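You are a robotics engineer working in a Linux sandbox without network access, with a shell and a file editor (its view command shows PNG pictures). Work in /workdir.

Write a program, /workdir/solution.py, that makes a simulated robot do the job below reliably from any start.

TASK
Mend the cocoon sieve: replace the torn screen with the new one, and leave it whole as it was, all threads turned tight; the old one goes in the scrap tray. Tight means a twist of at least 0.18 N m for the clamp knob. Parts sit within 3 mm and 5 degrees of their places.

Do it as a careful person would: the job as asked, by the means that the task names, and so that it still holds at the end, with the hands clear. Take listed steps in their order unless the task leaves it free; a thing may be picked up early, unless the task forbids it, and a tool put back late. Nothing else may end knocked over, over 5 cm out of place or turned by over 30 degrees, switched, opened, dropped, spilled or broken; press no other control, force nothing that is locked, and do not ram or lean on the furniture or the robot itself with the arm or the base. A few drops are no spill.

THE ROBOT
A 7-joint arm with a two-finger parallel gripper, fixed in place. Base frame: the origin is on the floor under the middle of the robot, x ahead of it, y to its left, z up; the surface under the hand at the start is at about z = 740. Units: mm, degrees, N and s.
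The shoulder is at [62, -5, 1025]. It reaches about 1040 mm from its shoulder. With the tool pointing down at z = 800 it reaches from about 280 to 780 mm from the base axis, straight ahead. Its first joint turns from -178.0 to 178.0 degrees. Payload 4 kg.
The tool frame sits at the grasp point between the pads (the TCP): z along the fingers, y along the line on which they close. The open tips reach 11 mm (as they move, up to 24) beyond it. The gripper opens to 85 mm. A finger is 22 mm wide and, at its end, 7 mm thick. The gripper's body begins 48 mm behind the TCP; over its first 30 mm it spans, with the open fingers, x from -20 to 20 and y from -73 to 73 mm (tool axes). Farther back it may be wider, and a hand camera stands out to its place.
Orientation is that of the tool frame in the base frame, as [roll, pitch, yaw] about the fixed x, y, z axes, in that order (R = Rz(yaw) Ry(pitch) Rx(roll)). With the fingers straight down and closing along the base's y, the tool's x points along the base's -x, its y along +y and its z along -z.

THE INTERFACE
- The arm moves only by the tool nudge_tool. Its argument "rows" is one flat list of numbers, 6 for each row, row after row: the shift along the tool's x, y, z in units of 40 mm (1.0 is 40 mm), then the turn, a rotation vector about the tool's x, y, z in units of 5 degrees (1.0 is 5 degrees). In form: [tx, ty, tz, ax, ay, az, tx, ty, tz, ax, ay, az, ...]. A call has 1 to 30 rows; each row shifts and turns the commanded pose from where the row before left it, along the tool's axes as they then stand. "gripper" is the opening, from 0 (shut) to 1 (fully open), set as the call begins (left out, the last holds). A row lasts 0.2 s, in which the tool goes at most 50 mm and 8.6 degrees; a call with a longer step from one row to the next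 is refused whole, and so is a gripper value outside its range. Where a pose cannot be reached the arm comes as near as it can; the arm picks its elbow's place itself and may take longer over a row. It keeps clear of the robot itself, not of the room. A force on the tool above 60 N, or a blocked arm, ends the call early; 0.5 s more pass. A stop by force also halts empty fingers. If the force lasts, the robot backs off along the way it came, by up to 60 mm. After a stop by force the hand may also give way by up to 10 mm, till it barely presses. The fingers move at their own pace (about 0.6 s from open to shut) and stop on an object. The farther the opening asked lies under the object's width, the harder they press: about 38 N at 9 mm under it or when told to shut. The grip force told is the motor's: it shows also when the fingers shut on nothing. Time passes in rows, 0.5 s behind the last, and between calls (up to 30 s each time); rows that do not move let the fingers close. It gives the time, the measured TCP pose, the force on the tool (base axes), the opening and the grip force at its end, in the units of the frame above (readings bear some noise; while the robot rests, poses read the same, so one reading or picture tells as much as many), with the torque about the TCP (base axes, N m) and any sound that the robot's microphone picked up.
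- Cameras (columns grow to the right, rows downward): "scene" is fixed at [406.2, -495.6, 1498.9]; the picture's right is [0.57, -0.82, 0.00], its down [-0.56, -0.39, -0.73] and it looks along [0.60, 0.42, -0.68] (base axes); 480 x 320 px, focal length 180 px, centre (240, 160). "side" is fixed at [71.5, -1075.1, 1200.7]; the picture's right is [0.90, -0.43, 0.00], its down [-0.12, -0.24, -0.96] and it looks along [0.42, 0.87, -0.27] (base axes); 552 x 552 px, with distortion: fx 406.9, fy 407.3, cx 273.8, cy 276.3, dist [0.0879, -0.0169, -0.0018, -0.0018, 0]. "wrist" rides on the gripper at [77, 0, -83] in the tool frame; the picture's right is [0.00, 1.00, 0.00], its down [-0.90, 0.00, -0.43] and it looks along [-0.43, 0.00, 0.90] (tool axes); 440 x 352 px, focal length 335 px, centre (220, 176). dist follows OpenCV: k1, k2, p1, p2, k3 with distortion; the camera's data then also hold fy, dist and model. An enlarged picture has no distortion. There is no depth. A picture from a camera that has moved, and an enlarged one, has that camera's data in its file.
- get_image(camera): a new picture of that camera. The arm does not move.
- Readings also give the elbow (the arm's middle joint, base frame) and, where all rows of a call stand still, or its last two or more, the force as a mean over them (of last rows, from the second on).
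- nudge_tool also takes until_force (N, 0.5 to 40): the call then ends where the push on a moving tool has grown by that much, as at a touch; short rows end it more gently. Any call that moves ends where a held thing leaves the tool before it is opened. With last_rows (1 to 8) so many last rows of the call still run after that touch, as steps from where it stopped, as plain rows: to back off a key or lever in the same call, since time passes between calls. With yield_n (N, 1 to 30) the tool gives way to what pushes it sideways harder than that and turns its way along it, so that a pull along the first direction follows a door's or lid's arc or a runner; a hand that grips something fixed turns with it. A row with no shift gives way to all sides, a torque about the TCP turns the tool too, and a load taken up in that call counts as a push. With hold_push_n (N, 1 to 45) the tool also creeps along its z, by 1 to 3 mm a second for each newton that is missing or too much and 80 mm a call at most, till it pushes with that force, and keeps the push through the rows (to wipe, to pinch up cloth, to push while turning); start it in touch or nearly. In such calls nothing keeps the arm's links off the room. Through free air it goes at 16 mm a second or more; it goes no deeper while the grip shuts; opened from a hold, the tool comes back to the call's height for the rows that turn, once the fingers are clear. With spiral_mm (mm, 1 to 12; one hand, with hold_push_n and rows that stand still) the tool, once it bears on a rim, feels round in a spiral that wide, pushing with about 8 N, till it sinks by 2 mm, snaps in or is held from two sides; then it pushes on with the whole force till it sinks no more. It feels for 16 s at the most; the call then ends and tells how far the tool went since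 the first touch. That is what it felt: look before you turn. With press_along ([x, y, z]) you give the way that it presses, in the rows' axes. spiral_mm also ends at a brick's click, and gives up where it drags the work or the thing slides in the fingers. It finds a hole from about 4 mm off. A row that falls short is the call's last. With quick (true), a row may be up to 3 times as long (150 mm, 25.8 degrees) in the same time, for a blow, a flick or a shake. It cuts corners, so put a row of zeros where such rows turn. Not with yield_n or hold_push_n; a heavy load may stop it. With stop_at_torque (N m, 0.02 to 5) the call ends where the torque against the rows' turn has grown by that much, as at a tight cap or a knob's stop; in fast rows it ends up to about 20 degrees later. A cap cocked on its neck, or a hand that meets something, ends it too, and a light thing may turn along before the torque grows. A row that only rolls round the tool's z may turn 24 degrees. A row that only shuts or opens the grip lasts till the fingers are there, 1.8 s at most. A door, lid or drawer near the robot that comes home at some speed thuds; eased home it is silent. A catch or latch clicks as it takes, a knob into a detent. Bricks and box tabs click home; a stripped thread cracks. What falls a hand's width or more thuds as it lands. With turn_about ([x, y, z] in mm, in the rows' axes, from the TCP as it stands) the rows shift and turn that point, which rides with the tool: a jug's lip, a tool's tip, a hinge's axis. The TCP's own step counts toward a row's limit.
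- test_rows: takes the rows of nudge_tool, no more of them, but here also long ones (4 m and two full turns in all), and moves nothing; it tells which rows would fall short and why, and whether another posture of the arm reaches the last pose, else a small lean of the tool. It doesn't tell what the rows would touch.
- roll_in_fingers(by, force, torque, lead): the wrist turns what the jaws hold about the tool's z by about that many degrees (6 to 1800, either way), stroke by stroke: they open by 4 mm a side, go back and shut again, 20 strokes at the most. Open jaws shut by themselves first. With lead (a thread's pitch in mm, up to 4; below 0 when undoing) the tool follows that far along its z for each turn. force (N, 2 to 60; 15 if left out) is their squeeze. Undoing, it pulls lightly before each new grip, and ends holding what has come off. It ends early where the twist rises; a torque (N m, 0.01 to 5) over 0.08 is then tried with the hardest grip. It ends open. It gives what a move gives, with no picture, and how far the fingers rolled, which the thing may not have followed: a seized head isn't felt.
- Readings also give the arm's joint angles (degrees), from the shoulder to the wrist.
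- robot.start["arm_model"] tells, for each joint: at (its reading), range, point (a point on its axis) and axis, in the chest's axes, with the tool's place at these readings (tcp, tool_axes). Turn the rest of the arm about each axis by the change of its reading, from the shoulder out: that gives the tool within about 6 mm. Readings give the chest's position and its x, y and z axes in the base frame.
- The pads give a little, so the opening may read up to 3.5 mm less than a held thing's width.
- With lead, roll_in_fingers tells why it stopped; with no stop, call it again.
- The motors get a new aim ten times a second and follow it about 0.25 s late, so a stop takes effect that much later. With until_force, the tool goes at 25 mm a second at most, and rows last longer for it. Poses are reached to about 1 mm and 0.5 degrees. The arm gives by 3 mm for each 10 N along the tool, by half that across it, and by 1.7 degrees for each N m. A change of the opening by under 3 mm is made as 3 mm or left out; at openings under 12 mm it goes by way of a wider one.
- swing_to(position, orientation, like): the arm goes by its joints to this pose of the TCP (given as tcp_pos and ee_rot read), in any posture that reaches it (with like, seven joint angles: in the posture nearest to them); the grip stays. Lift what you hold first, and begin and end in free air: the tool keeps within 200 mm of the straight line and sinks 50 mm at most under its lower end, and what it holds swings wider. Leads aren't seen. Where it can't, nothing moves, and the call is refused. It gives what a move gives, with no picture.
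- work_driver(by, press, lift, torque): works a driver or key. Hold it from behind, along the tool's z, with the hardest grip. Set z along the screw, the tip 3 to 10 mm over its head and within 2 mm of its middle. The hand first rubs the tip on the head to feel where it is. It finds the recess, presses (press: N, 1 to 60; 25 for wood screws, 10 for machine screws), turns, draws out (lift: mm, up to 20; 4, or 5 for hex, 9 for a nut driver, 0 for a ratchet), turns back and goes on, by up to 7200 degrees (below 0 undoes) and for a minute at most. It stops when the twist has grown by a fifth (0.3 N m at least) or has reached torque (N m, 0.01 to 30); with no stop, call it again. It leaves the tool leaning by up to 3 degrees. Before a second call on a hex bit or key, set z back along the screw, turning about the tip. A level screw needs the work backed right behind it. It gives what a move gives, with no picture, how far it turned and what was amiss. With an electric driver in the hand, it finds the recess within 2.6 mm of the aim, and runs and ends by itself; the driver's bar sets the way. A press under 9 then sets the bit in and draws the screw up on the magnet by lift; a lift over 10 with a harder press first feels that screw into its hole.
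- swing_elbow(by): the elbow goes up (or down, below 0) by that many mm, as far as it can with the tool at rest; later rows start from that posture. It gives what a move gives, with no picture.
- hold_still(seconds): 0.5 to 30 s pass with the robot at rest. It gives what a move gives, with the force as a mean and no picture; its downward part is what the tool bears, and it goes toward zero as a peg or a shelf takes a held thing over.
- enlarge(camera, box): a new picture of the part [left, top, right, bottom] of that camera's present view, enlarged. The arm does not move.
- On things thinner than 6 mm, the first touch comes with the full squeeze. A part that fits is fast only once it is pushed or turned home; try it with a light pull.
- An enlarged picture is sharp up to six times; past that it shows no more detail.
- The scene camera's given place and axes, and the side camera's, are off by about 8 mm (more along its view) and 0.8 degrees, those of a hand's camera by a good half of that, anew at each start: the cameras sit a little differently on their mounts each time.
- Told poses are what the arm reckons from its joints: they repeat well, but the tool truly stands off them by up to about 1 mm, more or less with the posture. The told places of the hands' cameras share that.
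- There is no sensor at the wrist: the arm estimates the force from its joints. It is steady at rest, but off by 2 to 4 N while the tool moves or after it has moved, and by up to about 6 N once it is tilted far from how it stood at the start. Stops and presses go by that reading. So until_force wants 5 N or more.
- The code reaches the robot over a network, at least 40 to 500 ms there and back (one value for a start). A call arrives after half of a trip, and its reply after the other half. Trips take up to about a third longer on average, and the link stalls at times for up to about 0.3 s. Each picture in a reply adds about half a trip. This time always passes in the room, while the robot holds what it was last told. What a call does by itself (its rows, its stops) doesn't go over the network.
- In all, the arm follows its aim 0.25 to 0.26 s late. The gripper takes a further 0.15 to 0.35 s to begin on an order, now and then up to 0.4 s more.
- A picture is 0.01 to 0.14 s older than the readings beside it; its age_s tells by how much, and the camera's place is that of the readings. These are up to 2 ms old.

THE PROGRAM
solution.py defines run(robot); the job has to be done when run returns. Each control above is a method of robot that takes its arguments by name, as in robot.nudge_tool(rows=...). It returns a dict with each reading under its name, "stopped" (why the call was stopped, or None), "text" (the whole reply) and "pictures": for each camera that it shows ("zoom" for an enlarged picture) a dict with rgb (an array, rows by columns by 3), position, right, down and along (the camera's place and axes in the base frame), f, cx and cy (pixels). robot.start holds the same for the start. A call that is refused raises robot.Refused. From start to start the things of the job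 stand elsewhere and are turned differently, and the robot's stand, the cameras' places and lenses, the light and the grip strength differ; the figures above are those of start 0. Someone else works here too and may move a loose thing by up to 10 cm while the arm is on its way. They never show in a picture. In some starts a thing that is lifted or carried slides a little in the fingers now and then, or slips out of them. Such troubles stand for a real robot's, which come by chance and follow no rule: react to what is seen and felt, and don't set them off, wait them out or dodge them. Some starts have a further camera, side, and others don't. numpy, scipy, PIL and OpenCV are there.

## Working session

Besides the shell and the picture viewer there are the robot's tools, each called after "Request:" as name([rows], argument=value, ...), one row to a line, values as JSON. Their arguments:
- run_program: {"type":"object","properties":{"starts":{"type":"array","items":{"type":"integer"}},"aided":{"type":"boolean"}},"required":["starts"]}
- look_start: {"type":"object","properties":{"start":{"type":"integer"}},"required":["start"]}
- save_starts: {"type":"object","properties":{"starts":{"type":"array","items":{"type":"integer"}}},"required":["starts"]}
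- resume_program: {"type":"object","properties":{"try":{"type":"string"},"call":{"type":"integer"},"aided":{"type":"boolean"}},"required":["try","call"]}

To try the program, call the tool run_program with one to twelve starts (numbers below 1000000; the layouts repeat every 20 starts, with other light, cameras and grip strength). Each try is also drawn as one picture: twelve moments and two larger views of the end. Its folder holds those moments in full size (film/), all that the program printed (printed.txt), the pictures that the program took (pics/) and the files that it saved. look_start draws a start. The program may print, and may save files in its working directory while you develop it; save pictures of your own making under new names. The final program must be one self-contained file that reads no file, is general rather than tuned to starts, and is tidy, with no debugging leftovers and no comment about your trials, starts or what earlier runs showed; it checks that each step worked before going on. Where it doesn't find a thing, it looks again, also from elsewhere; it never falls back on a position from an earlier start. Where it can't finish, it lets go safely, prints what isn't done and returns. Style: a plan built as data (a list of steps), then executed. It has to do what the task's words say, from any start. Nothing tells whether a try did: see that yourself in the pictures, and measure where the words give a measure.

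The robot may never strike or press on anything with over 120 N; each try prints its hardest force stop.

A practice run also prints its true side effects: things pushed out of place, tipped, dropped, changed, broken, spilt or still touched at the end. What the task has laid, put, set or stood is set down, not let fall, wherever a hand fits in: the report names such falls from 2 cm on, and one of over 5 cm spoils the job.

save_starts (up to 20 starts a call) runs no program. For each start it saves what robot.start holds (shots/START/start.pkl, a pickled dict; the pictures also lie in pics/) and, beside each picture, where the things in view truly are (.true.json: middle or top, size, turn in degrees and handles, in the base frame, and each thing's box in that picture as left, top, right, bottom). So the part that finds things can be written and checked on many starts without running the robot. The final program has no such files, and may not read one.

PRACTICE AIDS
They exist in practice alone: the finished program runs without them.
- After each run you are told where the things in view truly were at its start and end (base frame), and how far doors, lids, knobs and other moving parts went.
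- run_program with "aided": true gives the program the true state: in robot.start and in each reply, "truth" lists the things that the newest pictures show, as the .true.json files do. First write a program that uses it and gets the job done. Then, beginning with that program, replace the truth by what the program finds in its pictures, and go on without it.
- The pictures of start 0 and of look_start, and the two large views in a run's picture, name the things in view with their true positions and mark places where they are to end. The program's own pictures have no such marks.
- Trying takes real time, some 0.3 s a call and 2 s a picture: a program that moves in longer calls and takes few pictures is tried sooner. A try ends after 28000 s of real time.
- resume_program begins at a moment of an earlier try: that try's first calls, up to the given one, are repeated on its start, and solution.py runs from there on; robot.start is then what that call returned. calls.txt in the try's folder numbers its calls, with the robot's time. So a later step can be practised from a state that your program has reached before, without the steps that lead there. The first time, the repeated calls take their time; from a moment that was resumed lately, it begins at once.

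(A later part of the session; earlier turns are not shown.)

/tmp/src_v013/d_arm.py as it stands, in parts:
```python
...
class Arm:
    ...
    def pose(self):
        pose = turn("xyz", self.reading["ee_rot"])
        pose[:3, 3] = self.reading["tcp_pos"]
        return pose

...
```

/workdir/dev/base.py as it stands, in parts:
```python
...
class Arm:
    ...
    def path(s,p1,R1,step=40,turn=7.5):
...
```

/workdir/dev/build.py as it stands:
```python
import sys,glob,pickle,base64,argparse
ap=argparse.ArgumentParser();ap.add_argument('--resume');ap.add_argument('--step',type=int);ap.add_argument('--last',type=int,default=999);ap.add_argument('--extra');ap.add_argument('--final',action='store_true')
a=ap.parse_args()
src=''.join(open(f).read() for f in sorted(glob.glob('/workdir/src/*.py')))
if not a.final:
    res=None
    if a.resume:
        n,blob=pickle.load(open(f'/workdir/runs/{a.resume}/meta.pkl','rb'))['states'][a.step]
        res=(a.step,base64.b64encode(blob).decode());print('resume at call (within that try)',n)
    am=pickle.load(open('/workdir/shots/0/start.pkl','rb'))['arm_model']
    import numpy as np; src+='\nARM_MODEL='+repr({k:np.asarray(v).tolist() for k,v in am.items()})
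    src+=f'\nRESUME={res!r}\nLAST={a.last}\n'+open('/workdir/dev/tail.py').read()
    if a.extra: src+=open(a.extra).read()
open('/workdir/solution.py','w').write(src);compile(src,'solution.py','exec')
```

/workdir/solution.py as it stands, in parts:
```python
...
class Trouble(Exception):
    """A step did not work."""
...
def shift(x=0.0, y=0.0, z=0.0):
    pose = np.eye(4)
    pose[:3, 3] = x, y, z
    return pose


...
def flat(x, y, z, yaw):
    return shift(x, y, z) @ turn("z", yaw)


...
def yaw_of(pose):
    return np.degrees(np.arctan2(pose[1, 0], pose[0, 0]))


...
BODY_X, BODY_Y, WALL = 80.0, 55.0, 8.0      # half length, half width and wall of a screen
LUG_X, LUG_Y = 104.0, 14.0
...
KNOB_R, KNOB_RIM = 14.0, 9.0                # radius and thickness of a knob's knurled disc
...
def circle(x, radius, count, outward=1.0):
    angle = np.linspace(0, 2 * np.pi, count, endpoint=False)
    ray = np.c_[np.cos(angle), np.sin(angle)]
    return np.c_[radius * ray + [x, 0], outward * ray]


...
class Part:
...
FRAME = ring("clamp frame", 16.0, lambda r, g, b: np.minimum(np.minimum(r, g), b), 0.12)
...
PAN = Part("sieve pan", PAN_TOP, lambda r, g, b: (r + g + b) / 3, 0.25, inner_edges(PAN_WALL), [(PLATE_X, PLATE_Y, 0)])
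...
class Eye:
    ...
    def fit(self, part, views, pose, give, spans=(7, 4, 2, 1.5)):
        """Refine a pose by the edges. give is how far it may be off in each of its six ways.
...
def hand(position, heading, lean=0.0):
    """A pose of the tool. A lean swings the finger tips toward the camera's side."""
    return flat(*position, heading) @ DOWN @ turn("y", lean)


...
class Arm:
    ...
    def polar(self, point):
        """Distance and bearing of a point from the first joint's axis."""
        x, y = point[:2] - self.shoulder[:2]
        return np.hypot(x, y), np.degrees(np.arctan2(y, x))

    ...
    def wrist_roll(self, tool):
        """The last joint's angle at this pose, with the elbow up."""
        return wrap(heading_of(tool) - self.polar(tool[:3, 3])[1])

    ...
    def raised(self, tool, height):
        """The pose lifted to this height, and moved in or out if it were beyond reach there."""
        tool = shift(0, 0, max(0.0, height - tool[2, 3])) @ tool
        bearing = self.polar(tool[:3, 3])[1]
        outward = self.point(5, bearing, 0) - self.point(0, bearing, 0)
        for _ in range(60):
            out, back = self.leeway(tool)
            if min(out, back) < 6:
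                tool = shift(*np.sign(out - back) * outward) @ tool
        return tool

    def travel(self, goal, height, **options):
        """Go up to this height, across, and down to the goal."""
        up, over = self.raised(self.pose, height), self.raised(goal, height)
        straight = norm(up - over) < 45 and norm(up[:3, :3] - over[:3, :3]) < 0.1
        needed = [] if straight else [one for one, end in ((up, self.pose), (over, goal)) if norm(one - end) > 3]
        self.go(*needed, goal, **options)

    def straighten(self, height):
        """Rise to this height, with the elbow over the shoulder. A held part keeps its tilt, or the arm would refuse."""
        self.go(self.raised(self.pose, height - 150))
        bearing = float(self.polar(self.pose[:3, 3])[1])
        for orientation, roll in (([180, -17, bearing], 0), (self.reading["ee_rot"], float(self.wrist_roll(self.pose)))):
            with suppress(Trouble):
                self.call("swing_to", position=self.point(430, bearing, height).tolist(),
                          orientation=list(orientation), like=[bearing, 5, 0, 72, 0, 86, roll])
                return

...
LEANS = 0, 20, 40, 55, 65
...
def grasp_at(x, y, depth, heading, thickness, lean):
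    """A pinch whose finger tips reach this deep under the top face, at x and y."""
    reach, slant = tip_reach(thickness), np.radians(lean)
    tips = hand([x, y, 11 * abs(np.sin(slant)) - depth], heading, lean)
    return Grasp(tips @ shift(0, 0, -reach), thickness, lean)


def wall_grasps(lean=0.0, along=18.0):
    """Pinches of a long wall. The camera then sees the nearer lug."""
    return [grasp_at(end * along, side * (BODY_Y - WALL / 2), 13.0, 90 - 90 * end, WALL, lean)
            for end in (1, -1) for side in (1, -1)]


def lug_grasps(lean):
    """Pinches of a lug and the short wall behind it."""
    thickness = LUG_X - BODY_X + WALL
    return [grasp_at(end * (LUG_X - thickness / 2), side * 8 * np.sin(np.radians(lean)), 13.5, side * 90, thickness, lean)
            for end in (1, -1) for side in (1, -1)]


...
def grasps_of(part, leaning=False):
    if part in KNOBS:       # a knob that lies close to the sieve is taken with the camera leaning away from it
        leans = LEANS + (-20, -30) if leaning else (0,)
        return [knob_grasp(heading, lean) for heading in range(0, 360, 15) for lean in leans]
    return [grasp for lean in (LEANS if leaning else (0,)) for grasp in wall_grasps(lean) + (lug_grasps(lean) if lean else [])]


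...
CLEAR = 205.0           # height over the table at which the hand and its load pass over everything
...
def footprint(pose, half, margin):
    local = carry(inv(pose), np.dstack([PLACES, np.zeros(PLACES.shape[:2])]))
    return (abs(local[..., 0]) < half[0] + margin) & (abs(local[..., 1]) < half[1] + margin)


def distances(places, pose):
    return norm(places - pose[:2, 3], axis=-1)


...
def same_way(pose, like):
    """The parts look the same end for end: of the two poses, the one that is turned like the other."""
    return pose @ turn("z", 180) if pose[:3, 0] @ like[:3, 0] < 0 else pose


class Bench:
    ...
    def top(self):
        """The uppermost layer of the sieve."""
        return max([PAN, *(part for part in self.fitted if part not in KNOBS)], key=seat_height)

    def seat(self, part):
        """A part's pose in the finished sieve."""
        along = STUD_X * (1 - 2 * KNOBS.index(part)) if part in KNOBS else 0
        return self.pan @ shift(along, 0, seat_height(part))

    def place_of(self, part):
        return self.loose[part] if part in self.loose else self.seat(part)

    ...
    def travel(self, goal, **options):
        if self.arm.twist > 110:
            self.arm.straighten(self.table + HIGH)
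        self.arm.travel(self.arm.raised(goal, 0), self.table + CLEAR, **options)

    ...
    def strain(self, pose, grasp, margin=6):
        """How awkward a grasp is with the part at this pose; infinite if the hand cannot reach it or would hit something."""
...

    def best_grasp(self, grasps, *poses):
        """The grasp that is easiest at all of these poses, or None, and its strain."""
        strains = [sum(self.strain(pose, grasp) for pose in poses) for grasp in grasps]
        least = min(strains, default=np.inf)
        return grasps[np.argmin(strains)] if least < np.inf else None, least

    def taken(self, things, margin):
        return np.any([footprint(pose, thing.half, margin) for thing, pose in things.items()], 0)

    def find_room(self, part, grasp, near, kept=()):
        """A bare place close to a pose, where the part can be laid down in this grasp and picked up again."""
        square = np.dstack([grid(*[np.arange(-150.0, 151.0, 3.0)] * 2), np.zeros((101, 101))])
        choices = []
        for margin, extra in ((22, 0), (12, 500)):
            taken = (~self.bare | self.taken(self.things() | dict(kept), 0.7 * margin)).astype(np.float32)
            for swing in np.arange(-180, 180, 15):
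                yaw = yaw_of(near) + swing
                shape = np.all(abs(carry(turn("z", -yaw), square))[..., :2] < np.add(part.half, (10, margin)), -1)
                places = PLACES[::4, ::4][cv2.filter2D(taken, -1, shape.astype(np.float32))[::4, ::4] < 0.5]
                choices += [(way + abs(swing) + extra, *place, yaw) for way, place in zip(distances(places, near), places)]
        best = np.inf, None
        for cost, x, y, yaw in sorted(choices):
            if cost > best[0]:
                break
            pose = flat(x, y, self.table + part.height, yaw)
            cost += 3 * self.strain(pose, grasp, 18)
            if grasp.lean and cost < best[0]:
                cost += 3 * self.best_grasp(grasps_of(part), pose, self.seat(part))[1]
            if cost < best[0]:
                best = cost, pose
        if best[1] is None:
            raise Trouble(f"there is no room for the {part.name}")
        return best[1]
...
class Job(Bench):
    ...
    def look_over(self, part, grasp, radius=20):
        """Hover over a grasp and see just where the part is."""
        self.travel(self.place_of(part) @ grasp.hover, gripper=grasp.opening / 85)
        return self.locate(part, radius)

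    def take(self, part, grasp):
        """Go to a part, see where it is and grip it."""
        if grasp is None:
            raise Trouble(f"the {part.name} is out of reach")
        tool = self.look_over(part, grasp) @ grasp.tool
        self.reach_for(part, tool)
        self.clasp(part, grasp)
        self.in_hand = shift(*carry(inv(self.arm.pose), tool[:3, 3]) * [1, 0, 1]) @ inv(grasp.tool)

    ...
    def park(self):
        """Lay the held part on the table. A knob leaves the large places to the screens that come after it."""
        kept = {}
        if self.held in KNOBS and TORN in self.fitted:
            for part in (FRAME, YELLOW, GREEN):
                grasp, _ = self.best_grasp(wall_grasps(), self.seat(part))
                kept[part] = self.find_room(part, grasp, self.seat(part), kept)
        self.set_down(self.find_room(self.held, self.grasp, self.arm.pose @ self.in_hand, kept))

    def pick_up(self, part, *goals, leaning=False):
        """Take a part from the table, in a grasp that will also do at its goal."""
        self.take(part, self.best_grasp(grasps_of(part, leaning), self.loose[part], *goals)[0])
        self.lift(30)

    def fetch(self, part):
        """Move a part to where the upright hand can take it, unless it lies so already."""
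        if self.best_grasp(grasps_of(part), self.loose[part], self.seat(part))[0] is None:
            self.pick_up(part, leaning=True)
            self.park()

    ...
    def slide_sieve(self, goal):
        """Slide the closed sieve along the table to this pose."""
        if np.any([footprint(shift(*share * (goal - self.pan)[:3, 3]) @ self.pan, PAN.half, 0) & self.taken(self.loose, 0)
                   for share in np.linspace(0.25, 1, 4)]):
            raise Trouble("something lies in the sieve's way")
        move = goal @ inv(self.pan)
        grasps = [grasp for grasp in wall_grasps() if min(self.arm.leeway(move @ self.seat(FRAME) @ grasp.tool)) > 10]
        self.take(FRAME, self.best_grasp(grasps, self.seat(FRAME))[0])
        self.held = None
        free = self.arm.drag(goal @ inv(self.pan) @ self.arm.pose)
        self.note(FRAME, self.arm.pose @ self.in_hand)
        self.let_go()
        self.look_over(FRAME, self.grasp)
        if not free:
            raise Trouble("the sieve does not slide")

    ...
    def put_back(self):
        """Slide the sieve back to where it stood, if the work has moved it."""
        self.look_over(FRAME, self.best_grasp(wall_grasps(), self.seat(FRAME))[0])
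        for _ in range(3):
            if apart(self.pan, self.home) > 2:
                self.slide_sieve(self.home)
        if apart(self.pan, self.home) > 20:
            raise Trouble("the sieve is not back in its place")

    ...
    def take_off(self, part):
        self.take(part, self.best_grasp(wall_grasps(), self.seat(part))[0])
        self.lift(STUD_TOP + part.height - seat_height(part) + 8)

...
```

```bash
cd /workdir && sed -n '238,239p' runs/041_start210/log.txt | cut -c1-600; sed -n '265,290p' runs/041_start210/log.txt | cut -c1-330
```

```text
#153 t762.1 travel<look_over<take<pick_up  {'gripper': 24, 'n': 23, 'sum': [-488.3, 220.9, 136.4, 19.5, -25.7, -86.8]} [431.9, -605.9, 847.5] [-179.8, 0.2, 95.1] F [-0.3, 0.9, 1.1] M [-0.24, -0.27, 0.08] w 23.5 J [-64, 74, -41, 20, 39, 91, 146]  
!!!! TROUBLE the arm fell short of its goal
      spot green screen [ 294.  -528.   761.3] yaw 105.00 tilt [0. 0.] s 0.88
      spot torn screen [618.   54.  761.3] yaw 81.00 tilt [0. 0.] s 0.85
#172 t817.3 travel<look_over<take<pick_up  {'gripper': 24, 'n': 28, 'sum': [-656.2, 220.1, 238.1, 18.7, -29.2, -72.6]} [433.7, -605.5, 842.9] [-180.0, 0.2, 96.1] F [0.6, 0.2, 2.0] M [-0.21, -0.03, 0.22] w 24.5 J [-50, 86, 136, 23, -132, 110, 163]  
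#173 pic42 look<locate<look_over<take  
      spot new screen [ 474.35 -525.65  761.3 ] yaw 96.00 tilt [0. 0.] s 0.43
      fit new screen [ 474.42 -526.99  761.13] yaw 95.11 tilt [ 0. -0.] q 1.00
#174 t825.5 reach_for<take<pick_up<put_on  {'n': 5, 'sum': [92.0, -2.0, 50.7, 0.1, 0.1, 0.8]} [422.3, -515.2, 790.5] [-179.8, -0.1, 95.3] F [0.5, 0.1, -1.0] M [0.15, 0.08, 0.29] w 24.5 J [-50, 58, 12, 61, -11, 62, 156]  
#175 t828.4 reach_for<take<pick_up<put_on  {'until_force': 6.0, 'n': 7, 'sum': [1.6, -0.1, 18.5, -0.2, -0.1, 0.2]} [422.5, -512.8, 773.6] [179.8, 0.0, 95.3] F [1.3, -0.1, 0.5] M [-0.29, 0.0, -0.06] w 24.5 J [-50, 58, 11, 63, -11, 59, 157]  
#176 t829.9 clasp<take<pick_up<put_on  {'gripper': 0, 'n': 1, 'sum': [0.0, 0.0, 0.0, 0.0, 0.0, 0.0]} [422.5, -511.7, 773.4] [179.7, 0.0, 95.3] F [1.3, -0.1, 0.7] M [-0.19, -0.01, 0.2] w 8.2 J [-50, 58, 11, 63, -11, 59, 157]  
#177 t832.0 lift<pick_up<put_on  {'until_force': 8, 'n': 6, 'sum': [0.0, 0.2, -30.0, 0.0, 0.0, 0.0]} [422.6, -512.8, 803.3] [179.8, 0.0, 95.3] F [1.0, -0.4, -1.5] M [-0.06, 0.18, 0.01] w 8.2 J [-50, 56, 11, 62, -10, 63, 156]  
#178 t837.2 travel<put_on  {'n': 22, 'sum': [108.4, -65.8, -141.0, 0.2, -0.2, 140.3]} [508.0, -355.9, 944.5] [-179.8, -0.1, -45.0] F [0.7, 0.5, -0.6] M [0.12, -0.21, 0.16] w 8.2 J [-18, 44, 42, 68, -29, 78, 13]  
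#179 pic43 look<check_hold<put_on  TRUTH new screen 458.0 -377.0 922.0 135.0 1
      fit new screen [ 457.02 -377.09  931.65] yaw -44.96 tilt [ 0.24 -0.03] q 0.87
      fit new screen [ 457.03 -377.08  931.66] yaw -44.97 tilt [ 0.24 -0.03] q 0.87
      check_hold slid [-2.5  -0.43 -1.69 -0.   -0.03  0.12]
#180 pic44 look<locate<put_on  TRUTH new screen 458.0 -378.0 921.0 135.0 1
      spot sieve pan [ 542.81 -286.19  783.3 ] yaw -45.00 tilt [0. 0.] s 0.41
      fit sieve pan [ 542.34 -286.29  783.3 ] yaw -45.34 tilt [0. 0.] q 1.00
#181 t839.5 travel<slip_on<put_on  {'n': 3, 'sum': [-4.1, -115.5, 2.7, -0.2, 0.0, 0.4]} [587.5, -272.9, 941.0] [179.5, 0.0, -45.5] F [0.6, -0.7, -0.6] M [0.08, -0.31, -0.07] w 8.2 J [-8, 48, 43, 62, -30, 81, 0]  
      err [ 0.52 -1.74 -0.82] [-0.37  0.34 -0.04]
#182 t841.9 slip_on<put_on  {'until_force': 6.0, 'n': 8, 'sum': [-1.6, -1.0, 29.2, 0.5, 0.0, 0.0]} [586.7, -269.5, 912.0] [-179.9, 0.0, -45.5] F [0.1, -0.1, -1.2] M [-0.02, -0.24, 0.21] w 8.2 J [-8, 49, 42, 66, -31, 76, 2]  
      err [-0.28  1.66  0.18] [ 0.05 -0.09 -0.04]
#183 t842.9 slip_on<put_on  {'n': 1, 'sum': [1.4, 0.9, -14.8, -0.1, 0.0, 0.0]} [587.1, -272.0, 925.9] [-179.9, -0.2, -45.4] F [0.1, 0.1, -0.9] M [-0.09, -0.06, 0.07] w 8.2 J [-8, 48, 42, 64, -31, 78, 1]  
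      err [ 0.12 -0.84 -0.92] [-0.09 -0.23  0.06]
#184 pic45 look<check_hold<slip_on<put_on  TRUTH new screen 537.0 -293.0 905.0 134.0 0
      fit new screen [ 536.03 -292.68  914.58] yaw -45.56 tilt [ 0.22 -0.31] q 0.95
```

```bash
cd /workdir && cat dev/edit.py && python3 - <<'EOF'
import sys; sys.path.insert(0,'dev')
from edit import *
def rep(path, old, new):
    s=open(path).read(); assert s.count(old)==1,(path,old,s.count(old)); open(path,'w').write(s.replace(old,new))
rep(A,"""            if min(out, back) < 6:
""","""            if out < 12 or back < 6:
""")
rep(B,'''    def best_grasp(self, grasps, *poses):
        """The grasp that is easiest at all of these poses, or None, and its strain."""
        strains = [sum(self.strain(pose, grasp) for pose in poses) for grasp in grasps]
        least = min(strains, default=np.inf)
        return grasps[np.argmin(strains)] if least < np.inf else None, least
''','''    def strains(self, grasps, *poses):
        return np.array([sum(self.strain(pose, grasp) for pose in poses) for grasp in grasps])

    def best_grasp(self, part, grasps, *goals):
        """The grasp that is easiest both where the part is and at its goals."""
        strains = self.strains(grasps, self.place_of(part), *goals)
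        if not np.isfinite(strains).any():
            raise Trouble(f"the {part.name} is out of reach")
        return grasps[strains.argmin()]
''')
rep(B,"cost += 3 * self.best_grasp(grasps_of(part), pose, self.seat(part))[1]","cost += 3 * self.strains(grasps_of(part), pose, self.seat(part)).min()")
rep(J,'''        if grasp is None:
            raise Trouble(f"the {part.name} is out of reach")
''','')
rep(J,'''                grasp, _ = self.best_grasp(wall_grasps(), self.seat(part))
                kept[part] = self.find_room(part, grasp, self.seat(part), kept)
''','''                kept[part] = self.find_room(part, self.best_grasp(part, wall_grasps()), self.seat(part), kept)
''')
rep(J,"self.take(part, self.best_grasp(grasps_of(part, leaning), self.loose[part], *goals)[0])","self.take(part, self.best_grasp(part, grasps_of(part, leaning), *goals))")
rep(J,"if self.best_grasp(grasps_of(part), self.loose[part], self.seat(part))[0] is None:","if self.strains(grasps_of(part), self.loose[part], self.seat(part)).min() == np.inf:")
rep(J,"self.take(FRAME, self.best_grasp(grasps, self.seat(FRAME))[0])","self.take(FRAME, self.best_grasp(FRAME, grasps))")
rep(J,"self.look_over(FRAME, self.best_grasp(wall_grasps(), self.seat(FRAME))[0])","self.look_over(FRAME, self.best_grasp(FRAME, wall_grasps()))")
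rep(J,"self.take(part, self.best_grasp(wall_grasps(), self.seat(part))[0])","self.take(part, self.best_grasp(part, wall_grasps()))")
EOF
grep -n best_grasp src/*.py dev/*.py | cut -c1-170; python3 dev/build.py --final; awk 'length>120{print FILENAME": "FNR": "length": "$0}' src/*.py; python3 -m pyflakes solution.py 2>&1 | head
```

```text
def sub(path,a,b):
    s=open(path).read(); assert a in s,(path,a); open(path,'w').write(s.replace(a,b))
def between(path,a,b,new):
    s=open(path).read(); i=s.index(a); j=s.index(b,i) if b else len(s); open(path,'w').write(s[:i]+new+s[j:])
H,P,C,A,G,B,J=['/workdir/src/'+f+'.py' for f in 'a_head b_parts c_eye d_arm e_grasp f_bench g_job'.split()]
src/f_bench.py:212:    def best_grasp(self, part, grasps, *goals):
src/g_job.py:82:                kept[part] = self.find_room(part, self.best_grasp(part, wall_grasps()), self.seat(part), kept)
src/g_job.py:87:        self.take(part, self.best_grasp(part, grasps_of(part, leaning), *goals))
src/g_job.py:105:        self.take(FRAME, self.best_grasp(FRAME, grasps))
src/g_job.py:125:        self.look_over(FRAME, self.best_grasp(FRAME, wall_grasps()))
src/g_job.py:270:        self.take(part, self.best_grasp(part, wall_grasps()))
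dev/t13.py:9:    t=time.time(); g,s=j.best_grasp(grasps_of(k,leaning),j.loose[k]); print(leaning,s,g and (g.lean,heading_of(g.tool)),time.time()-t)
dev/t13.py:17:    up=j.best_grasp(grasps_of(k),j.loose[k])[0]; le=up or j.best_grasp(grasps_of(k,True),j.loose[k])[0]
src/b_parts.py: 70: 124:     return Part(name, 15.0, red, 0.2, circle(0, KNOB_R + 0.2, 48), [(KNOB_R, KNOB_R, 0)])    # the knurl stands out a little
src/c_eye.py: 191: 122:         give = np.r_[5, 5, 5, 0.5, 0.5, 0.5, 20, 20, 0.3, 0, 0, 5, np.tile([0.3, 0.3, 0.3, 0.04, 0.04, 0.04], len(views))]
src/d_arm.py: 155: 121:         """Rise to this height, with the elbow over the shoulder. A held part keeps its tilt, or the arm would refuse."""
src/d_arm.py: 158: 121:         for orientation, roll in (([180, -17, bearing], 0), (self.reading["ee_rot"], float(self.wrist_roll(self.pose)))):
src/e_grasp.py: 9: 125:     boxes = [(-11, 11, gap + 8, 0, 24), (-16, 16, gap + 26, -25, 0), (-20, 20, gap + 34, -60, -25), (55, 105, 25, -115, -60)]
src/e_grasp.py: 54: 122:     return [grasp_at(end * (LUG_X - thickness / 2), side * 8 * np.sin(np.radians(lean)), 13.5, side * 90, thickness, lean)
src/e_grasp.py: 66: 127:     return [grasp for lean in (LEANS if leaning else (0,)) for grasp in wall_grasps(lean) + (lug_grasps(lean) if lean else [])]
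src/f_bench.py: 66: 122:             self.pan = same_way(flat(*pose[:2, 3], self.table, yaw_of(pose)), np.eye(4) if self.pan is None else self.pan)
src/f_bench.py: 180: 121:             self.travel(hand(top[:3, 3] + [0, 0, height], bearing + roll) @ shift(0.4 * height - 55, aside), gripper=1.0)
src/f_bench.py: 197: 125:         """How awkward a grasp is with the part at this pose; infinite if the hand cannot reach it or would hit something."""
src/f_bench.py: 232: 123:                 choices += [(way + abs(swing) + extra, *place, yaw) for way, place in zip(distances(places, near), places)]
src/g_job.py: 100: 122:         if np.any([footprint(shift(*share * (goal - self.pan)[:3, 3]) @ self.pan, PAN.half, 0) & self.taken(self.loose, 0)
src/g_job.py: 140: 121:         """See a knob on its stud from two sides. Returns the tool's pose that grips it, and its height over its seat."""
src/g_job.py: 146: 132:         pose, agreement = self.eye.fit(knob, views, seat if first is None else first, np.array([5, 5, 5, 0, 0, 0]), (14, 7, 3, 1.5))
src/g_job.py: 238: 121:         """Sink in strokes to all sides through the pose at which a screen meets a step of the studs. Returns the aim."""
src/g_job.py: 307: 122:             self.travel(self.arm.raised(beside, self.table + CLEAR))     # where the camera sees the sieve past the screen
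python3.13: No module named pyflakes
```

```bash
cd /workdir && python3 - <<'EOF'
import sys; sys.path.insert(0,'dev')
from edit import *
def rep(path, old, new):
    s=open(path).read(); assert s.count(old)==1,(path,old,s.count(old)); open(path,'w').write(s.replace(old,new))
rep(P,'''    return Part(name, 15.0, red, 0.2, circle(0, KNOB_R + 0.2, 48), [(KNOB_R, KNOB_R, 0)])    # the knurl stands out a little
''','''    knurl = circle(0, KNOB_R + 0.2, 48)
    return Part(name, 15.0, red, 0.2, knurl, [(KNOB_R, KNOB_R, 0)])
''')
rep(C,'''        give = np.r_[5, 5, 5, 0.5, 0.5, 0.5, 20, 20, 0.3, 0, 0, 5, np.tile([0.3, 0.3, 0.3, 0.04, 0.04, 0.04], len(views))]
''','''        give = np.r_[5, 5, 5, 0.5, 0.5, 0.5,                                    # the mount
                     20, 20, 0.3, 0, 0, 5,                                      # the frame
                     np.tile([0.3, 0.3, 0.3, 0.04, 0.04, 0.04], len(views))]    # the tool in each view
''')
rep(A,'''        """Rise to this height, with the elbow over the shoulder. A held part keeps its tilt, or the arm would refuse."""
''','''        """Rise to this height, with the elbow over the shoulder. The tool keeps its tilt if the arm won't turn it."""
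''')
rep(A,'''        bearing = float(self.polar(self.pose[:3, 3])[1])
        for orientation, roll in (([180, -17, bearing], 0), (self.reading["ee_rot"], float(self.wrist_roll(self.pose)))):
''','''        bearing, rolled = float(self.polar(self.pose[:3, 3])[1]), float(self.wrist_roll(self.pose))
        for orientation, roll in (([180, -17, bearing], 0), (self.reading["ee_rot"], rolled)):
''')
rep(G,'''    boxes = [(-11, 11, gap + 8, 0, 24), (-16, 16, gap + 26, -25, 0), (-20, 20, gap + 34, -60, -25), (55, 105, 25, -115, -60)]
''','''    boxes = [(-11, 11, gap + 8, 0, 24), (-16, 16, gap + 26, -25, 0), (-20, 20, gap + 34, -60, -25),
             (55, 105, 25, -115, -60)]
''')
rep(G,'''    thickness = LUG_X - BODY_X + WALL
    return [grasp_at(end * (LUG_X - thickness / 2), side * 8 * np.sin(np.radians(lean)), 13.5, side * 90, thickness, lean)
''','''    thickness, aside = LUG_X - BODY_X + WALL, 8 * np.sin(np.radians(lean))
    return [grasp_at(end * (LUG_X - thickness / 2), side * aside, 13.5, side * 90, thickness, lean)
''')
rep(G,'''    return [grasp for lean in (LEANS if leaning else (0,)) for grasp in wall_grasps(lean) + (lug_grasps(lean) if lean else [])]
''','''    return [grasp for lean in (LEANS if leaning else (0,))
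            for grasp in wall_grasps(lean) + (lug_grasps(lean) if lean else [])]
''')
rep(B,'''            self.pan = same_way(flat(*pose[:2, 3], self.table, yaw_of(pose)), np.eye(4) if self.pan is None else self.pan)
''','''            before = np.eye(4) if self.pan is None else self.pan
            self.pan = same_way(flat(*pose[:2, 3], self.table, yaw_of(pose)), before)
''')
rep(B,'''            self.travel(hand(top[:3, 3] + [0, 0, height], bearing + roll) @ shift(0.4 * height - 55, aside), gripper=1.0)
''','''            over = hand(top[:3, 3] + [0, 0, height], bearing + roll)
            self.travel(over @ shift(0.4 * height - 55, aside), gripper=1.0)
''')
rep(B,'''        """How awkward a grasp is with the part at this pose; infinite if the hand cannot reach it or would hit something."""
''','''        """How awkward a grasp is with the part at this pose; infinite if it is out of reach or would hit something."""
''')
rep(B,'''                choices += [(way + abs(swing) + extra, *place, yaw) for way, place in zip(distances(places, near), places)]
''','''                costs = distances(places, near) + abs(swing) + extra
                choices += [(cost, *place, yaw) for cost, place in zip(costs, places)]
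''')
rep(J,'''        if np.any([footprint(shift(*share * (goal - self.pan)[:3, 3]) @ self.pan, PAN.half, 0) & self.taken(self.loose, 0)
                   for share in np.linspace(0.25, 1, 4)]):
''','''        way = [shift(*share * (goal - self.pan)[:3, 3]) @ self.pan for share in np.linspace(0.25, 1, 4)]
        if np.any([footprint(pose, PAN.half, 0) & self.taken(self.loose, 0) for pose in way]):
''')
rep(J,'''        """See a knob on its stud from two sides. Returns the tool's pose that grips it, and its height over its seat."""
''','''        """See a knob on its stud from two sides. Returns the tool's pose to grip it, and its height over its seat."""
''')
rep(J,'''        pose, agreement = self.eye.fit(knob, views, seat if first is None else first, np.array([5, 5, 5, 0, 0, 0]), (14, 7, 3, 1.5))
''','''        pose, agreement = self.eye.fit(knob, views, seat if first is None else first,
                                       np.array([5, 5, 5, 0, 0, 0]), (14, 7, 3, 1.5))
''')
rep(J,'''        """Sink in strokes to all sides through the pose at which a screen meets a step of the studs. Returns the aim."""
''','''        """Sink in strokes to all sides through the pose where a screen meets a step of the studs. Returns the aim."""
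''')
rep(J,'''            self.travel(self.arm.raised(beside, self.table + CLEAR))     # where the camera sees the sieve past the screen
''','''            self.travel(self.arm.raised(beside, self.table + CLEAR))    # the camera sees the sieve past the screen
''')
EOF
awk 'length>120{print FILENAME": "FNR": "length": "$0}' src/*.py
python3 dev/build.py --final && python3 - <<'EOF'
import ast,re,collections
s=open('/workdir/solution.py').read()
t=ast.parse(s)
defs=[]
for n in ast.walk(t):
    if isinstance(n,(ast.FunctionDef,ast.ClassDef)): defs.append(n.name)
for n in t.body:
    if isinstance(n,ast.Assign):
        for x in ast.walk(n.targets[0]):
            if isinstance(x,ast.Name): defs.append(x.id)
    if isinstance(n,(ast.Import,ast.ImportFrom)):
        defs+= [a.asname or a.name for a in n.names]
for d in defs:
    if len(re.findall(r'\b'+d+r'\b',s))<2: print('unused',d)
attrs=set(re.findall(r'self\.(\w+)',s))
for a in attrs:
    if len(re.findall(r'\b'+a+r'\b',s))<2: print('attr once',a)
print(len(s.splitlines()))
EOF
python3 dev/build.py
```

```text
unused run
1282
```

Request:
run_program(starts=[208,212,213,215,216,217,218,219], aided=true)

```text
start 208: the program ran to its end; ended at 1541 s after 416 calls; force stops 0; side effects: none; picture: runs/042_start208/film.png
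truly, at the start (base frame, mm): sieve pan middle [495.0, -49.0, 809.0], turned 167.0 degrees; new screen middle [741.0, -483.0, 751.0], turned -90.0 degrees; green screen middle [495.0, -49.0, 817.0], turned 167.0 degrees; yellow screen middle [495.0, -49.0, 839.0], turned 167.0 degrees; clamp frame middle [495.0, -49.0, 858.0], turned 167.0 degrees; clamp knob middle [586.0, -70.0, 873.0], turned 167.0 degrees; clamp knob middle [404.0, -28.0, 873.0], turned 167.0 degrees; torn screen middle [495.0, -49.0, 795.0], turned 167.0 degrees; scrap tray top [745.0, -84.0, 744.0], turned -102.0 degrees
truly, at the end (base frame, mm): sieve pan middle [494.0, -49.0, 809.0], turned 167.0 degrees; new screen middle [494.0, -48.0, 795.0], turned 167.0 degrees; green screen middle [495.0, -49.0, 817.0], turned 167.0 degrees; yellow screen middle [495.0, -49.0, 839.0], turned 167.0 degrees; clamp frame middle [494.0, -48.0, 858.0], turned 167.0 degrees; clamp knob middle [585.0, -70.0, 873.0], turned -150.0 degrees; clamp knob middle [404.0, -28.0, 873.0], turned -40.0 degrees; torn screen middle [744.0, -84.0, 755.0], turned -102.0 degrees; scrap tray top [745.0, -84.0, 744.0], turned -102.0 degrees; scrap tray middle [745.0, -84.0, 757.0], turned -102.0 degrees
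Trouble: the fingers missed the new screen.
DONE

start 212: the program ran to its end; ended at 1676 s after 390 calls; force stops 0; side effects: none; picture: runs/042_start212/film.png
truly, at the start (base frame, mm): sieve pan middle [366.0, -66.0, 809.0], turned -129.0 degrees; new screen middle [706.0, -408.0, 751.0], turned -91.0 degrees; green screen middle [366.0, -66.0, 817.0], turned -129.0 degrees; yellow screen middle [366.0, -66.0, 839.0], turned -129.0 degrees; clamp frame middle [366.0, -66.0, 858.0], turned -129.0 degrees; clamp knob middle [424.0, 7.0, 873.0], turned -129.0 degrees; clamp knob middle [307.0, -138.0, 873.0], turned -129.0 degrees; torn screen middle [366.0, -66.0, 795.0], turned -129.0 degrees; scrap tray top [645.0, -67.0, 744.0], turned -64.0 degrees; scrap tray middle [645.0, -67.0, 757.0], turned -64.0 degrees
truly, at the end (base frame, mm): sieve pan middle [365.0, -65.0, 809.0], turned -129.0 degrees; new screen middle [365.0, -65.0, 795.0], turned -129.0 degrees; green screen middle [366.0, -65.0, 817.0], turned -129.0 degrees; yellow screen middle [366.0, -65.0, 839.0], turned -129.0 degrees; clamp frame middle [364.0, -65.0, 858.0], turned -129.0 degrees; clamp knob middle [423.0, 8.0, 873.0], turned 33.0 degrees; clamp knob middle [307.0, -137.0, 873.0], turned 107.0 degrees; torn screen middle [645.0, -66.0, 755.0], turned 116.0 degrees; scrap tray top [645.0, -67.0, 744.0], turned -64.0 degrees
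Trouble: the fingers missed the new screen.
DONE

start 213: the program ran to its end; ended at 1745 s after 479 calls; force stops 0; side effects: none; picture: runs/042_start213/film.png
truly, at the start (base frame, mm): sieve pan middle [339.0, 55.0, 809.0], turned -139.0 degrees; new screen middle [699.0, -376.0, 751.0], turned -93.0 degrees; green screen middle [339.0, 55.0, 817.0], turned -139.0 degrees; yellow screen middle [339.0, 55.0, 839.0], turned -139.0 degrees; clamp frame middle [339.0, 55.0, 858.0], turned -139.0 degrees; clamp knob middle [410.0, 116.0, 873.0], turned -139.0 degrees; clamp knob middle [269.0, -5.0, 873.0], turned -139.0 degrees; torn screen middle [339.0, 55.0, 795.0], turned -139.0 degrees; scrap tray top [614.0, -7.0, 744.0], turned -82.0 degrees; scrap tray middle [614.0, -7.0, 757.0], turned -82.0 degrees
truly, at the end (base frame, mm): sieve pan middle [341.0, 56.0, 809.0], turned -140.0 degrees; new screen middle [340.0, 56.0, 795.0], turned -139.0 degrees; green screen middle [341.0, 56.0, 817.0], turned -140.0 degrees; yellow screen middle [341.0, 56.0, 839.0], turned -139.0 degrees; clamp frame middle [339.0, 56.0, 858.0], turned -139.0 degrees; clamp knob middle [411.0, 116.0, 873.0], turned 31.0 degrees; clamp knob middle [270.0, -4.0, 873.0], turned 137.0 degrees; torn screen middle [614.0, -7.0, 755.0], turned 98.0 degrees; scrap tray top [614.0, -7.0, 744.0], turned -82.0 degrees
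Trouble: the new screen has slid in the fingers.
Trouble: the second clamp knob has slid in the fingers.
DONE

start 215: the program ran to its end; ended at 1210 s after 427 calls; force stops 0; side effects: none; picture: runs/042_start215/film.png
truly, at the start (base frame, mm): sieve pan middle [646.0, -199.0, 809.0], turned 173.0 degrees; new screen middle [728.0, -447.0, 751.0], turned -94.0 degrees; green screen middle [646.0, -199.0, 817.0], turned 173.0 degrees; yellow screen middle [646.0, -199.0, 839.0], turned 173.0 degrees; clamp frame middle [646.0, -199.0, 858.0], turned 173.0 degrees; clamp knob middle [738.0, -210.0, 873.0], turned 173.0 degrees; clamp knob middle [553.0, -188.0, 873.0], turned 173.0 degrees; torn screen middle [646.0, -199.0, 795.0], turned 173.0 degrees; scrap tray top [697.0, 100.0, 744.0], turned -91.0 degrees
truly, at the end (base frame, mm): sieve pan middle [608.0, -186.0, 809.0], turned 174.0 degrees; new screen middle [609.0, -187.0, 795.0], turned 174.0 degrees; green screen middle [415.0, -565.0, 751.0], turned 174.0 degrees; yellow screen middle [378.0, -396.0, 751.0], turned 175.0 degrees; clamp frame middle [451.0, -36.0, 748.0], turned -156.0 degrees; clamp knob middle [738.0, -84.0, 747.0], turned -13.0 degrees; clamp knob middle [437.0, -217.0, 747.0], turned 143.0 degrees; torn screen middle [698.0, 100.0, 755.0], turned -91.0 degrees; scrap tray top [697.0, 100.0, 744.0], turned -91.0 degrees
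Trouble: the new screen has slid in the fingers.
Trouble: the green screen has slid in the fingers.
Trouble: the green screen has slid in the fingers.
Trouble: the green screen has slid in the fingers.
Trouble: the green screen has slid in the fingers.
Trouble: the green screen has slid in the fingers.
Trouble: the green screen has slid in the fingers.
FAILED Trouble('gave up at step 12')

start 216: the program ran to its end; ended at 461 s after 273 calls; force stops 0; side effects: none; picture: runs/042_start216/film.png
truly, at the start (base frame, mm): sieve pan middle [664.0, -136.0, 809.0], turned 166.0 degrees; new screen middle [757.0, -390.0, 751.0], turned -83.0 degrees; green screen middle [664.0, -136.0, 817.0], turned 166.0 degrees; yellow screen middle [664.0, -136.0, 839.0], turned 166.0 degrees; clamp frame middle [664.0, -136.0, 858.0], turned 166.0 degrees; clamp knob middle [754.0, -158.0, 873.0], turned 166.0 degrees; clamp knob middle [574.0, -114.0, 873.0], turned 166.0 degrees; torn screen middle [664.0, -136.0, 795.0], turned 166.0 degrees; scrap tray top [712.0, 170.0, 744.0], turned -103.0 degrees; scrap tray middle [712.0, 170.0, 757.0], turned -103.0 degrees
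truly, at the end (base frame, mm): sieve pan middle [619.0, -121.0, 809.0], turned 166.0 degrees; new screen middle [619.0, -371.0, 751.0], turned -83.0 degrees; green screen middle [619.0, -121.0, 817.0], turned 166.0 degrees; yellow screen middle [619.0, -121.0, 839.0], turned 166.0 degrees; clamp frame middle [619.0, -121.0, 858.0], turned 166.0 degrees; clamp knob middle [709.0, -144.0, 873.0], turned 166.0 degrees; clamp knob middle [529.0, -98.0, 873.0], turned 166.0 degrees; torn screen middle [619.0, -121.0, 795.0], turned 166.0 degrees; scrap tray top [712.0, 170.0, 744.0], turned -103.0 degrees; cocoon sieve leaflet middle [958.0, -381.0, 873.0], turned -91.0 degrees; aerator leaflet middle [989.0, 85.0, 873.0], turned -90.0 degrees; scrap tray middle [712.0, 170.0, 757.0], turned -103.0 degrees
Trouble: the clamp frame is not where it should be.
Trouble: the clamp frame is not where it should be.
Trouble: the clamp frame is not where it should be.
Trouble: the clamp frame is not where it should be.
Trouble: the fingers missed the first clamp knob.
Trouble: the first clamp knob is not where it should be.
Trouble: the first clamp knob is not where it should be.
Trouble: the fingers missed the first clamp knob.
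Trouble: the first clamp knob is not where it should be.
Trouble: the fingers missed the first clamp knob.
FAILED Trouble('gave up at step 5')

start 217: the program ran to its end; ended at 1579 s after 421 calls; force stops 0; side effects: none; picture: runs/042_start217/film.png
truly, at the start (base frame, mm): sieve pan middle [549.0, -152.0, 809.0], turned -169.0 degrees; new screen middle [741.0, -402.0, 751.0], turned -96.0 degrees; green screen middle [549.0, -152.0, 817.0], turned -169.0 degrees; yellow screen middle [549.0, -152.0, 839.0], turned -169.0 degrees; clamp frame middle [549.0, -152.0, 858.0], turned -169.0 degrees; clamp knob middle [640.0, -135.0, 873.0], turned -169.0 degrees; clamp knob middle [457.0, -170.0, 873.0], turned -169.0 degrees; torn screen middle [549.0, -152.0, 795.0], turned -169.0 degrees; scrap tray top [695.0, 109.0, 744.0], turned -72.0 degrees
truly, at the end (base frame, mm): sieve pan middle [549.0, -153.0, 809.0], turned -170.0 degrees; new screen middle [549.0, -152.0, 795.0], turned -170.0 degrees; green screen middle [549.0, -152.0, 817.0], turned -170.0 degrees; yellow screen middle [549.0, -152.0, 839.0], turned -170.0 degrees; clamp frame middle [548.0, -152.0, 858.0], turned -170.0 degrees; clamp knob middle [640.0, -136.0, 873.0], turned -62.0 degrees; clamp knob middle [457.0, -169.0, 873.0], turned -103.0 degrees; torn screen middle [695.0, 110.0, 755.0], turned -72.0 degrees; scrap tray top [695.0, 109.0, 744.0], turned -72.0 degrees; scrap tray middle [695.0, 109.0, 757.0], turned -72.0 degrees
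Trouble: the fingers met something on the way to the green screen.
DONE

start 218: the program ran to its end; ended at 1601 s after 385 calls; force stops 0; side effects: none; picture: runs/042_start218/film.png
truly, at the start (base frame, mm): sieve pan middle [386.0, -256.0, 809.0], turned -128.0 degrees; new screen middle [718.0, -476.0, 751.0], turned -83.0 degrees; green screen middle [386.0, -256.0, 817.0], turned -128.0 degrees; yellow screen middle [386.0, -256.0, 839.0], turned -128.0 degrees; clamp frame middle [386.0, -256.0, 858.0], turned -128.0 degrees; clamp knob middle [443.0, -182.0, 873.0], turned -128.0 degrees; clamp knob middle [329.0, -330.0, 873.0], turned -128.0 degrees; torn screen middle [386.0, -256.0, 795.0], turned -128.0 degrees; scrap tray top [686.0, 3.0, 744.0], turned -106.0 degrees
truly, at the end (base frame, mm): sieve pan middle [386.0, -256.0, 809.0], turned -127.0 degrees; new screen middle [386.0, -257.0, 795.0], turned -127.0 degrees; green screen middle [386.0, -257.0, 817.0], turned -127.0 degrees; yellow screen middle [386.0, -257.0, 839.0], turned -127.0 degrees; clamp frame middle [385.0, -257.0, 858.0], turned -127.0 degrees; clamp knob middle [442.0, -182.0, 873.0], turned -88.0 degrees; clamp knob middle [330.0, -330.0, 873.0], turned -77.0 degrees; torn screen middle [686.0, 3.0, 755.0], turned -106.0 degrees; scrap tray top [686.0, 3.0, 744.0], turned -106.0 degrees; scrap tray middle [686.0, 3.0, 757.0], turned -106.0 degrees
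DONE

start 219: the program ran to its end; ended at 1512 s after 409 calls; force stops 0; side effects: none; picture: runs/042_start219/film.png
truly, at the start (base frame, mm): sieve pan middle [442.0, -45.0, 809.0], turned -134.0 degrees; new screen middle [791.0, -476.0, 751.0], turned -94.0 degrees; green screen middle [442.0, -45.0, 817.0], turned -134.0 degrees; yellow screen middle [442.0, -45.0, 839.0], turned -134.0 degrees; clamp frame middle [442.0, -45.0, 858.0], turned -134.0 degrees; clamp knob middle [506.0, 22.0, 873.0], turned -134.0 degrees; clamp knob middle [378.0, -113.0, 873.0], turned -134.0 degrees; torn screen middle [442.0, -45.0, 795.0], turned -134.0 degrees; scrap tray top [718.0, 50.0, 744.0], turned -98.0 degrees
truly, at the end (base frame, mm): sieve pan middle [442.0, -46.0, 809.0], turned -134.0 degrees; new screen middle [441.0, -46.0, 795.0], turned -134.0 degrees; green screen middle [442.0, -46.0, 817.0], turned -134.0 degrees; yellow screen middle [442.0, -46.0, 839.0], turned -134.0 degrees; clamp frame middle [441.0, -47.0, 858.0], turned -134.0 degrees; clamp knob middle [506.0, 21.0, 873.0], turned -125.0 degrees; clamp knob middle [377.0, -113.0, 873.0], turned -25.0 degrees; torn screen middle [720.0, 50.0, 755.0], turned -98.0 degrees; scrap tray top [718.0, 50.0, 744.0], turned -98.0 degrees
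Trouble: the fingers met something on the way to the green screen.
DONE
```

```bash
cd /workdir && grep -n -E "====|TROUBLE|check_hold|TRUTH|fit green" runs/042_start215/log.txt | sed -n '/step 11/,$p' | cut -c1-230 | head -90
```

```text
258:==== step 11 after call 169 put_on ['new screen']
268:#177 pic37 look<check_hold<put_on  TRUTH new screen 601.0 -311.0 925.0 174.0 0
271:!!!! TROUBLE the new screen has slid in the fingers
280:#186 pic38 look<locate<look_over<set_down  TRUTH new screen 416.0 -565.0 751.0 175.0 0
319:#212 pic48 look<check_hold<put_on  TRUTH new screen 600.0 -310.0 922.0 175.0 0
322:      check_hold slid [ 1.52  0.13  1.91 -0.   -0.05 -0.08]
323:#213 pic49 look<locate<put_on  TRUTH new screen 601.0 -310.0 922.0 175.0 0
332:#217 pic50 look<check_hold<slip_on<put_on  TRUTH new screen 605.0 -196.0 899.0 175.0 1
335:      check_hold slid [ 1.6   0.29  2.19 -0.   -0.09 -0.09]
357:#234 pic51 look<locate<look_over<put_on  TRUTH new screen 609.0 -187.0 795.0 174.0 0
360:==== step 12 after call 234 put_on ['green screen']
364:      fit green screen [463.67 144.27 761.63] yaw 9.45 tilt [0. 0.] q 1.00
370:#242 pic53 look<check_hold<put_on  TRUTH green screen 601.0 -311.0 924.0 174.0 0
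371:      fit green screen [ 601.03 -311.82  934.4 ] yaw -5.79 tilt [-0.29  0.24] q 1.00
372:      fit green screen [ 601.03 -311.83  934.42] yaw -5.79 tilt [-0.29  0.24] q 1.00
373:!!!! TROUBLE the green screen has slid in the fingers
382:#251 pic54 look<locate<look_over<set_down  TRUTH green screen 617.0 -359.0 751.0 174.0 0
384:      fit green screen [ 617.52 -359.88  761.79] yaw -6.04 tilt [-0. -0.] q 1.00
414:      fit green screen [ 617.55 -359.83  761.75] yaw -6.07 tilt [-0.  0.] q 1.00
420:#277 pic64 look<check_hold<put_on  TRUTH green screen 600.0 -311.0 924.0 174.0 0
421:      fit green screen [ 600.85 -310.94  934.35] yaw -5.75 tilt [-0.26  0.33] q 1.00
422:      fit green screen [ 600.85 -310.95  934.33] yaw -5.74 tilt [-0.26  0.33] q 1.00
423:!!!! TROUBLE the green screen has slid in the fingers
432:#286 pic65 look<locate<look_over<set_down  TRUTH green screen 415.0 -564.0 751.0 174.0 0
434:      fit green screen [ 414.83 -564.63  761.95] yaw -5.69 tilt [-0.  0.] q 1.00
464:      fit green screen [ 415.1  -564.49  761.79] yaw -5.73 tilt [ 0. -0.] q 1.00
470:#312 pic75 look<check_hold<put_on  TRUTH green screen 600.0 -311.0 923.0 174.0 0
471:      fit green screen [ 600.27 -311.79  934.08] yaw -5.72 tilt [-0.05 -0.02] q 1.00
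472:      fit green screen [ 600.27 -311.8   934.08] yaw -5.71 tilt [-0.05 -0.02] q 1.00
473:!!!! TROUBLE the green screen has slid in the fingers
482:#321 pic76 look<locate<look_over<set_down  TRUTH green screen 618.0 -361.0 751.0 174.0 0
484:      fit green screen [ 618.1  -361.13  761.61] yaw -5.70 tilt [0. 0.] q 1.00
514:      fit green screen [ 618.27 -361.18  761.82] yaw -5.58 tilt [ 0. -0.] q 1.00
520:#347 pic86 look<check_hold<put_on  TRUTH green screen 600.0 -310.0 923.0 174.0 0
521:      fit green screen [ 599.94 -311.    934.05] yaw -6.07 tilt [ 0.05 -0.13] q 1.00
522:      fit green screen [ 599.94 -311.    934.03] yaw -6.07 tilt [ 0.05 -0.13] q 1.00
523:!!!! TROUBLE the green screen has slid in the fingers
532:#356 pic87 look<locate<look_over<set_down  TRUTH green screen 415.0 -565.0 751.0 174.0 0
534:      fit green screen [ 414.7  -565.11  761.79] yaw -5.97 tilt [ 0. -0.] q 1.00
564:      fit green screen [ 414.71 -565.09  761.76] yaw -5.97 tilt [ 0. -0.] q 1.00
570:#382 pic97 look<check_hold<put_on  TRUTH green screen 601.0 -310.0 922.0 174.0 0
571:      fit green screen [ 601.2  -310.9   932.95] yaw -6.03 tilt [-0.14 -0.06] q 1.00
572:      fit green screen [ 601.2  -310.9   932.95] yaw -6.03 tilt [-0.14 -0.06] q 1.00
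573:!!!! TROUBLE the green screen has slid in the fingers
582:#391 pic98 look<locate<look_over<set_down  TRUTH green screen 618.0 -360.0 751.0 174.0 0
584:      fit green screen [ 617.55 -360.74  761.85] yaw -6.07 tilt [-0.  0.] q 1.00
614:      fit green screen [ 617.51 -360.95  761.78] yaw -6.04 tilt [-0.  0.] q 1.00
620:#417 pic108 look<check_hold<put_on  
621:      fit green screen [ 601.42 -311.75  934.41] yaw -6.14 tilt [-0.09 -0.02] q 1.00
622:      fit green screen [ 601.42 -311.75  934.41] yaw -6.14 tilt [-0.09 -0.02] q 1.00
623:!!!! TROUBLE the green screen has slid in the fingers
634:      fit green screen [ 414.68 -565.35  761.77] yaw -5.95 tilt [0. 0.] q 1.00
636:!!!! TROUBLE gave up at step 12
```

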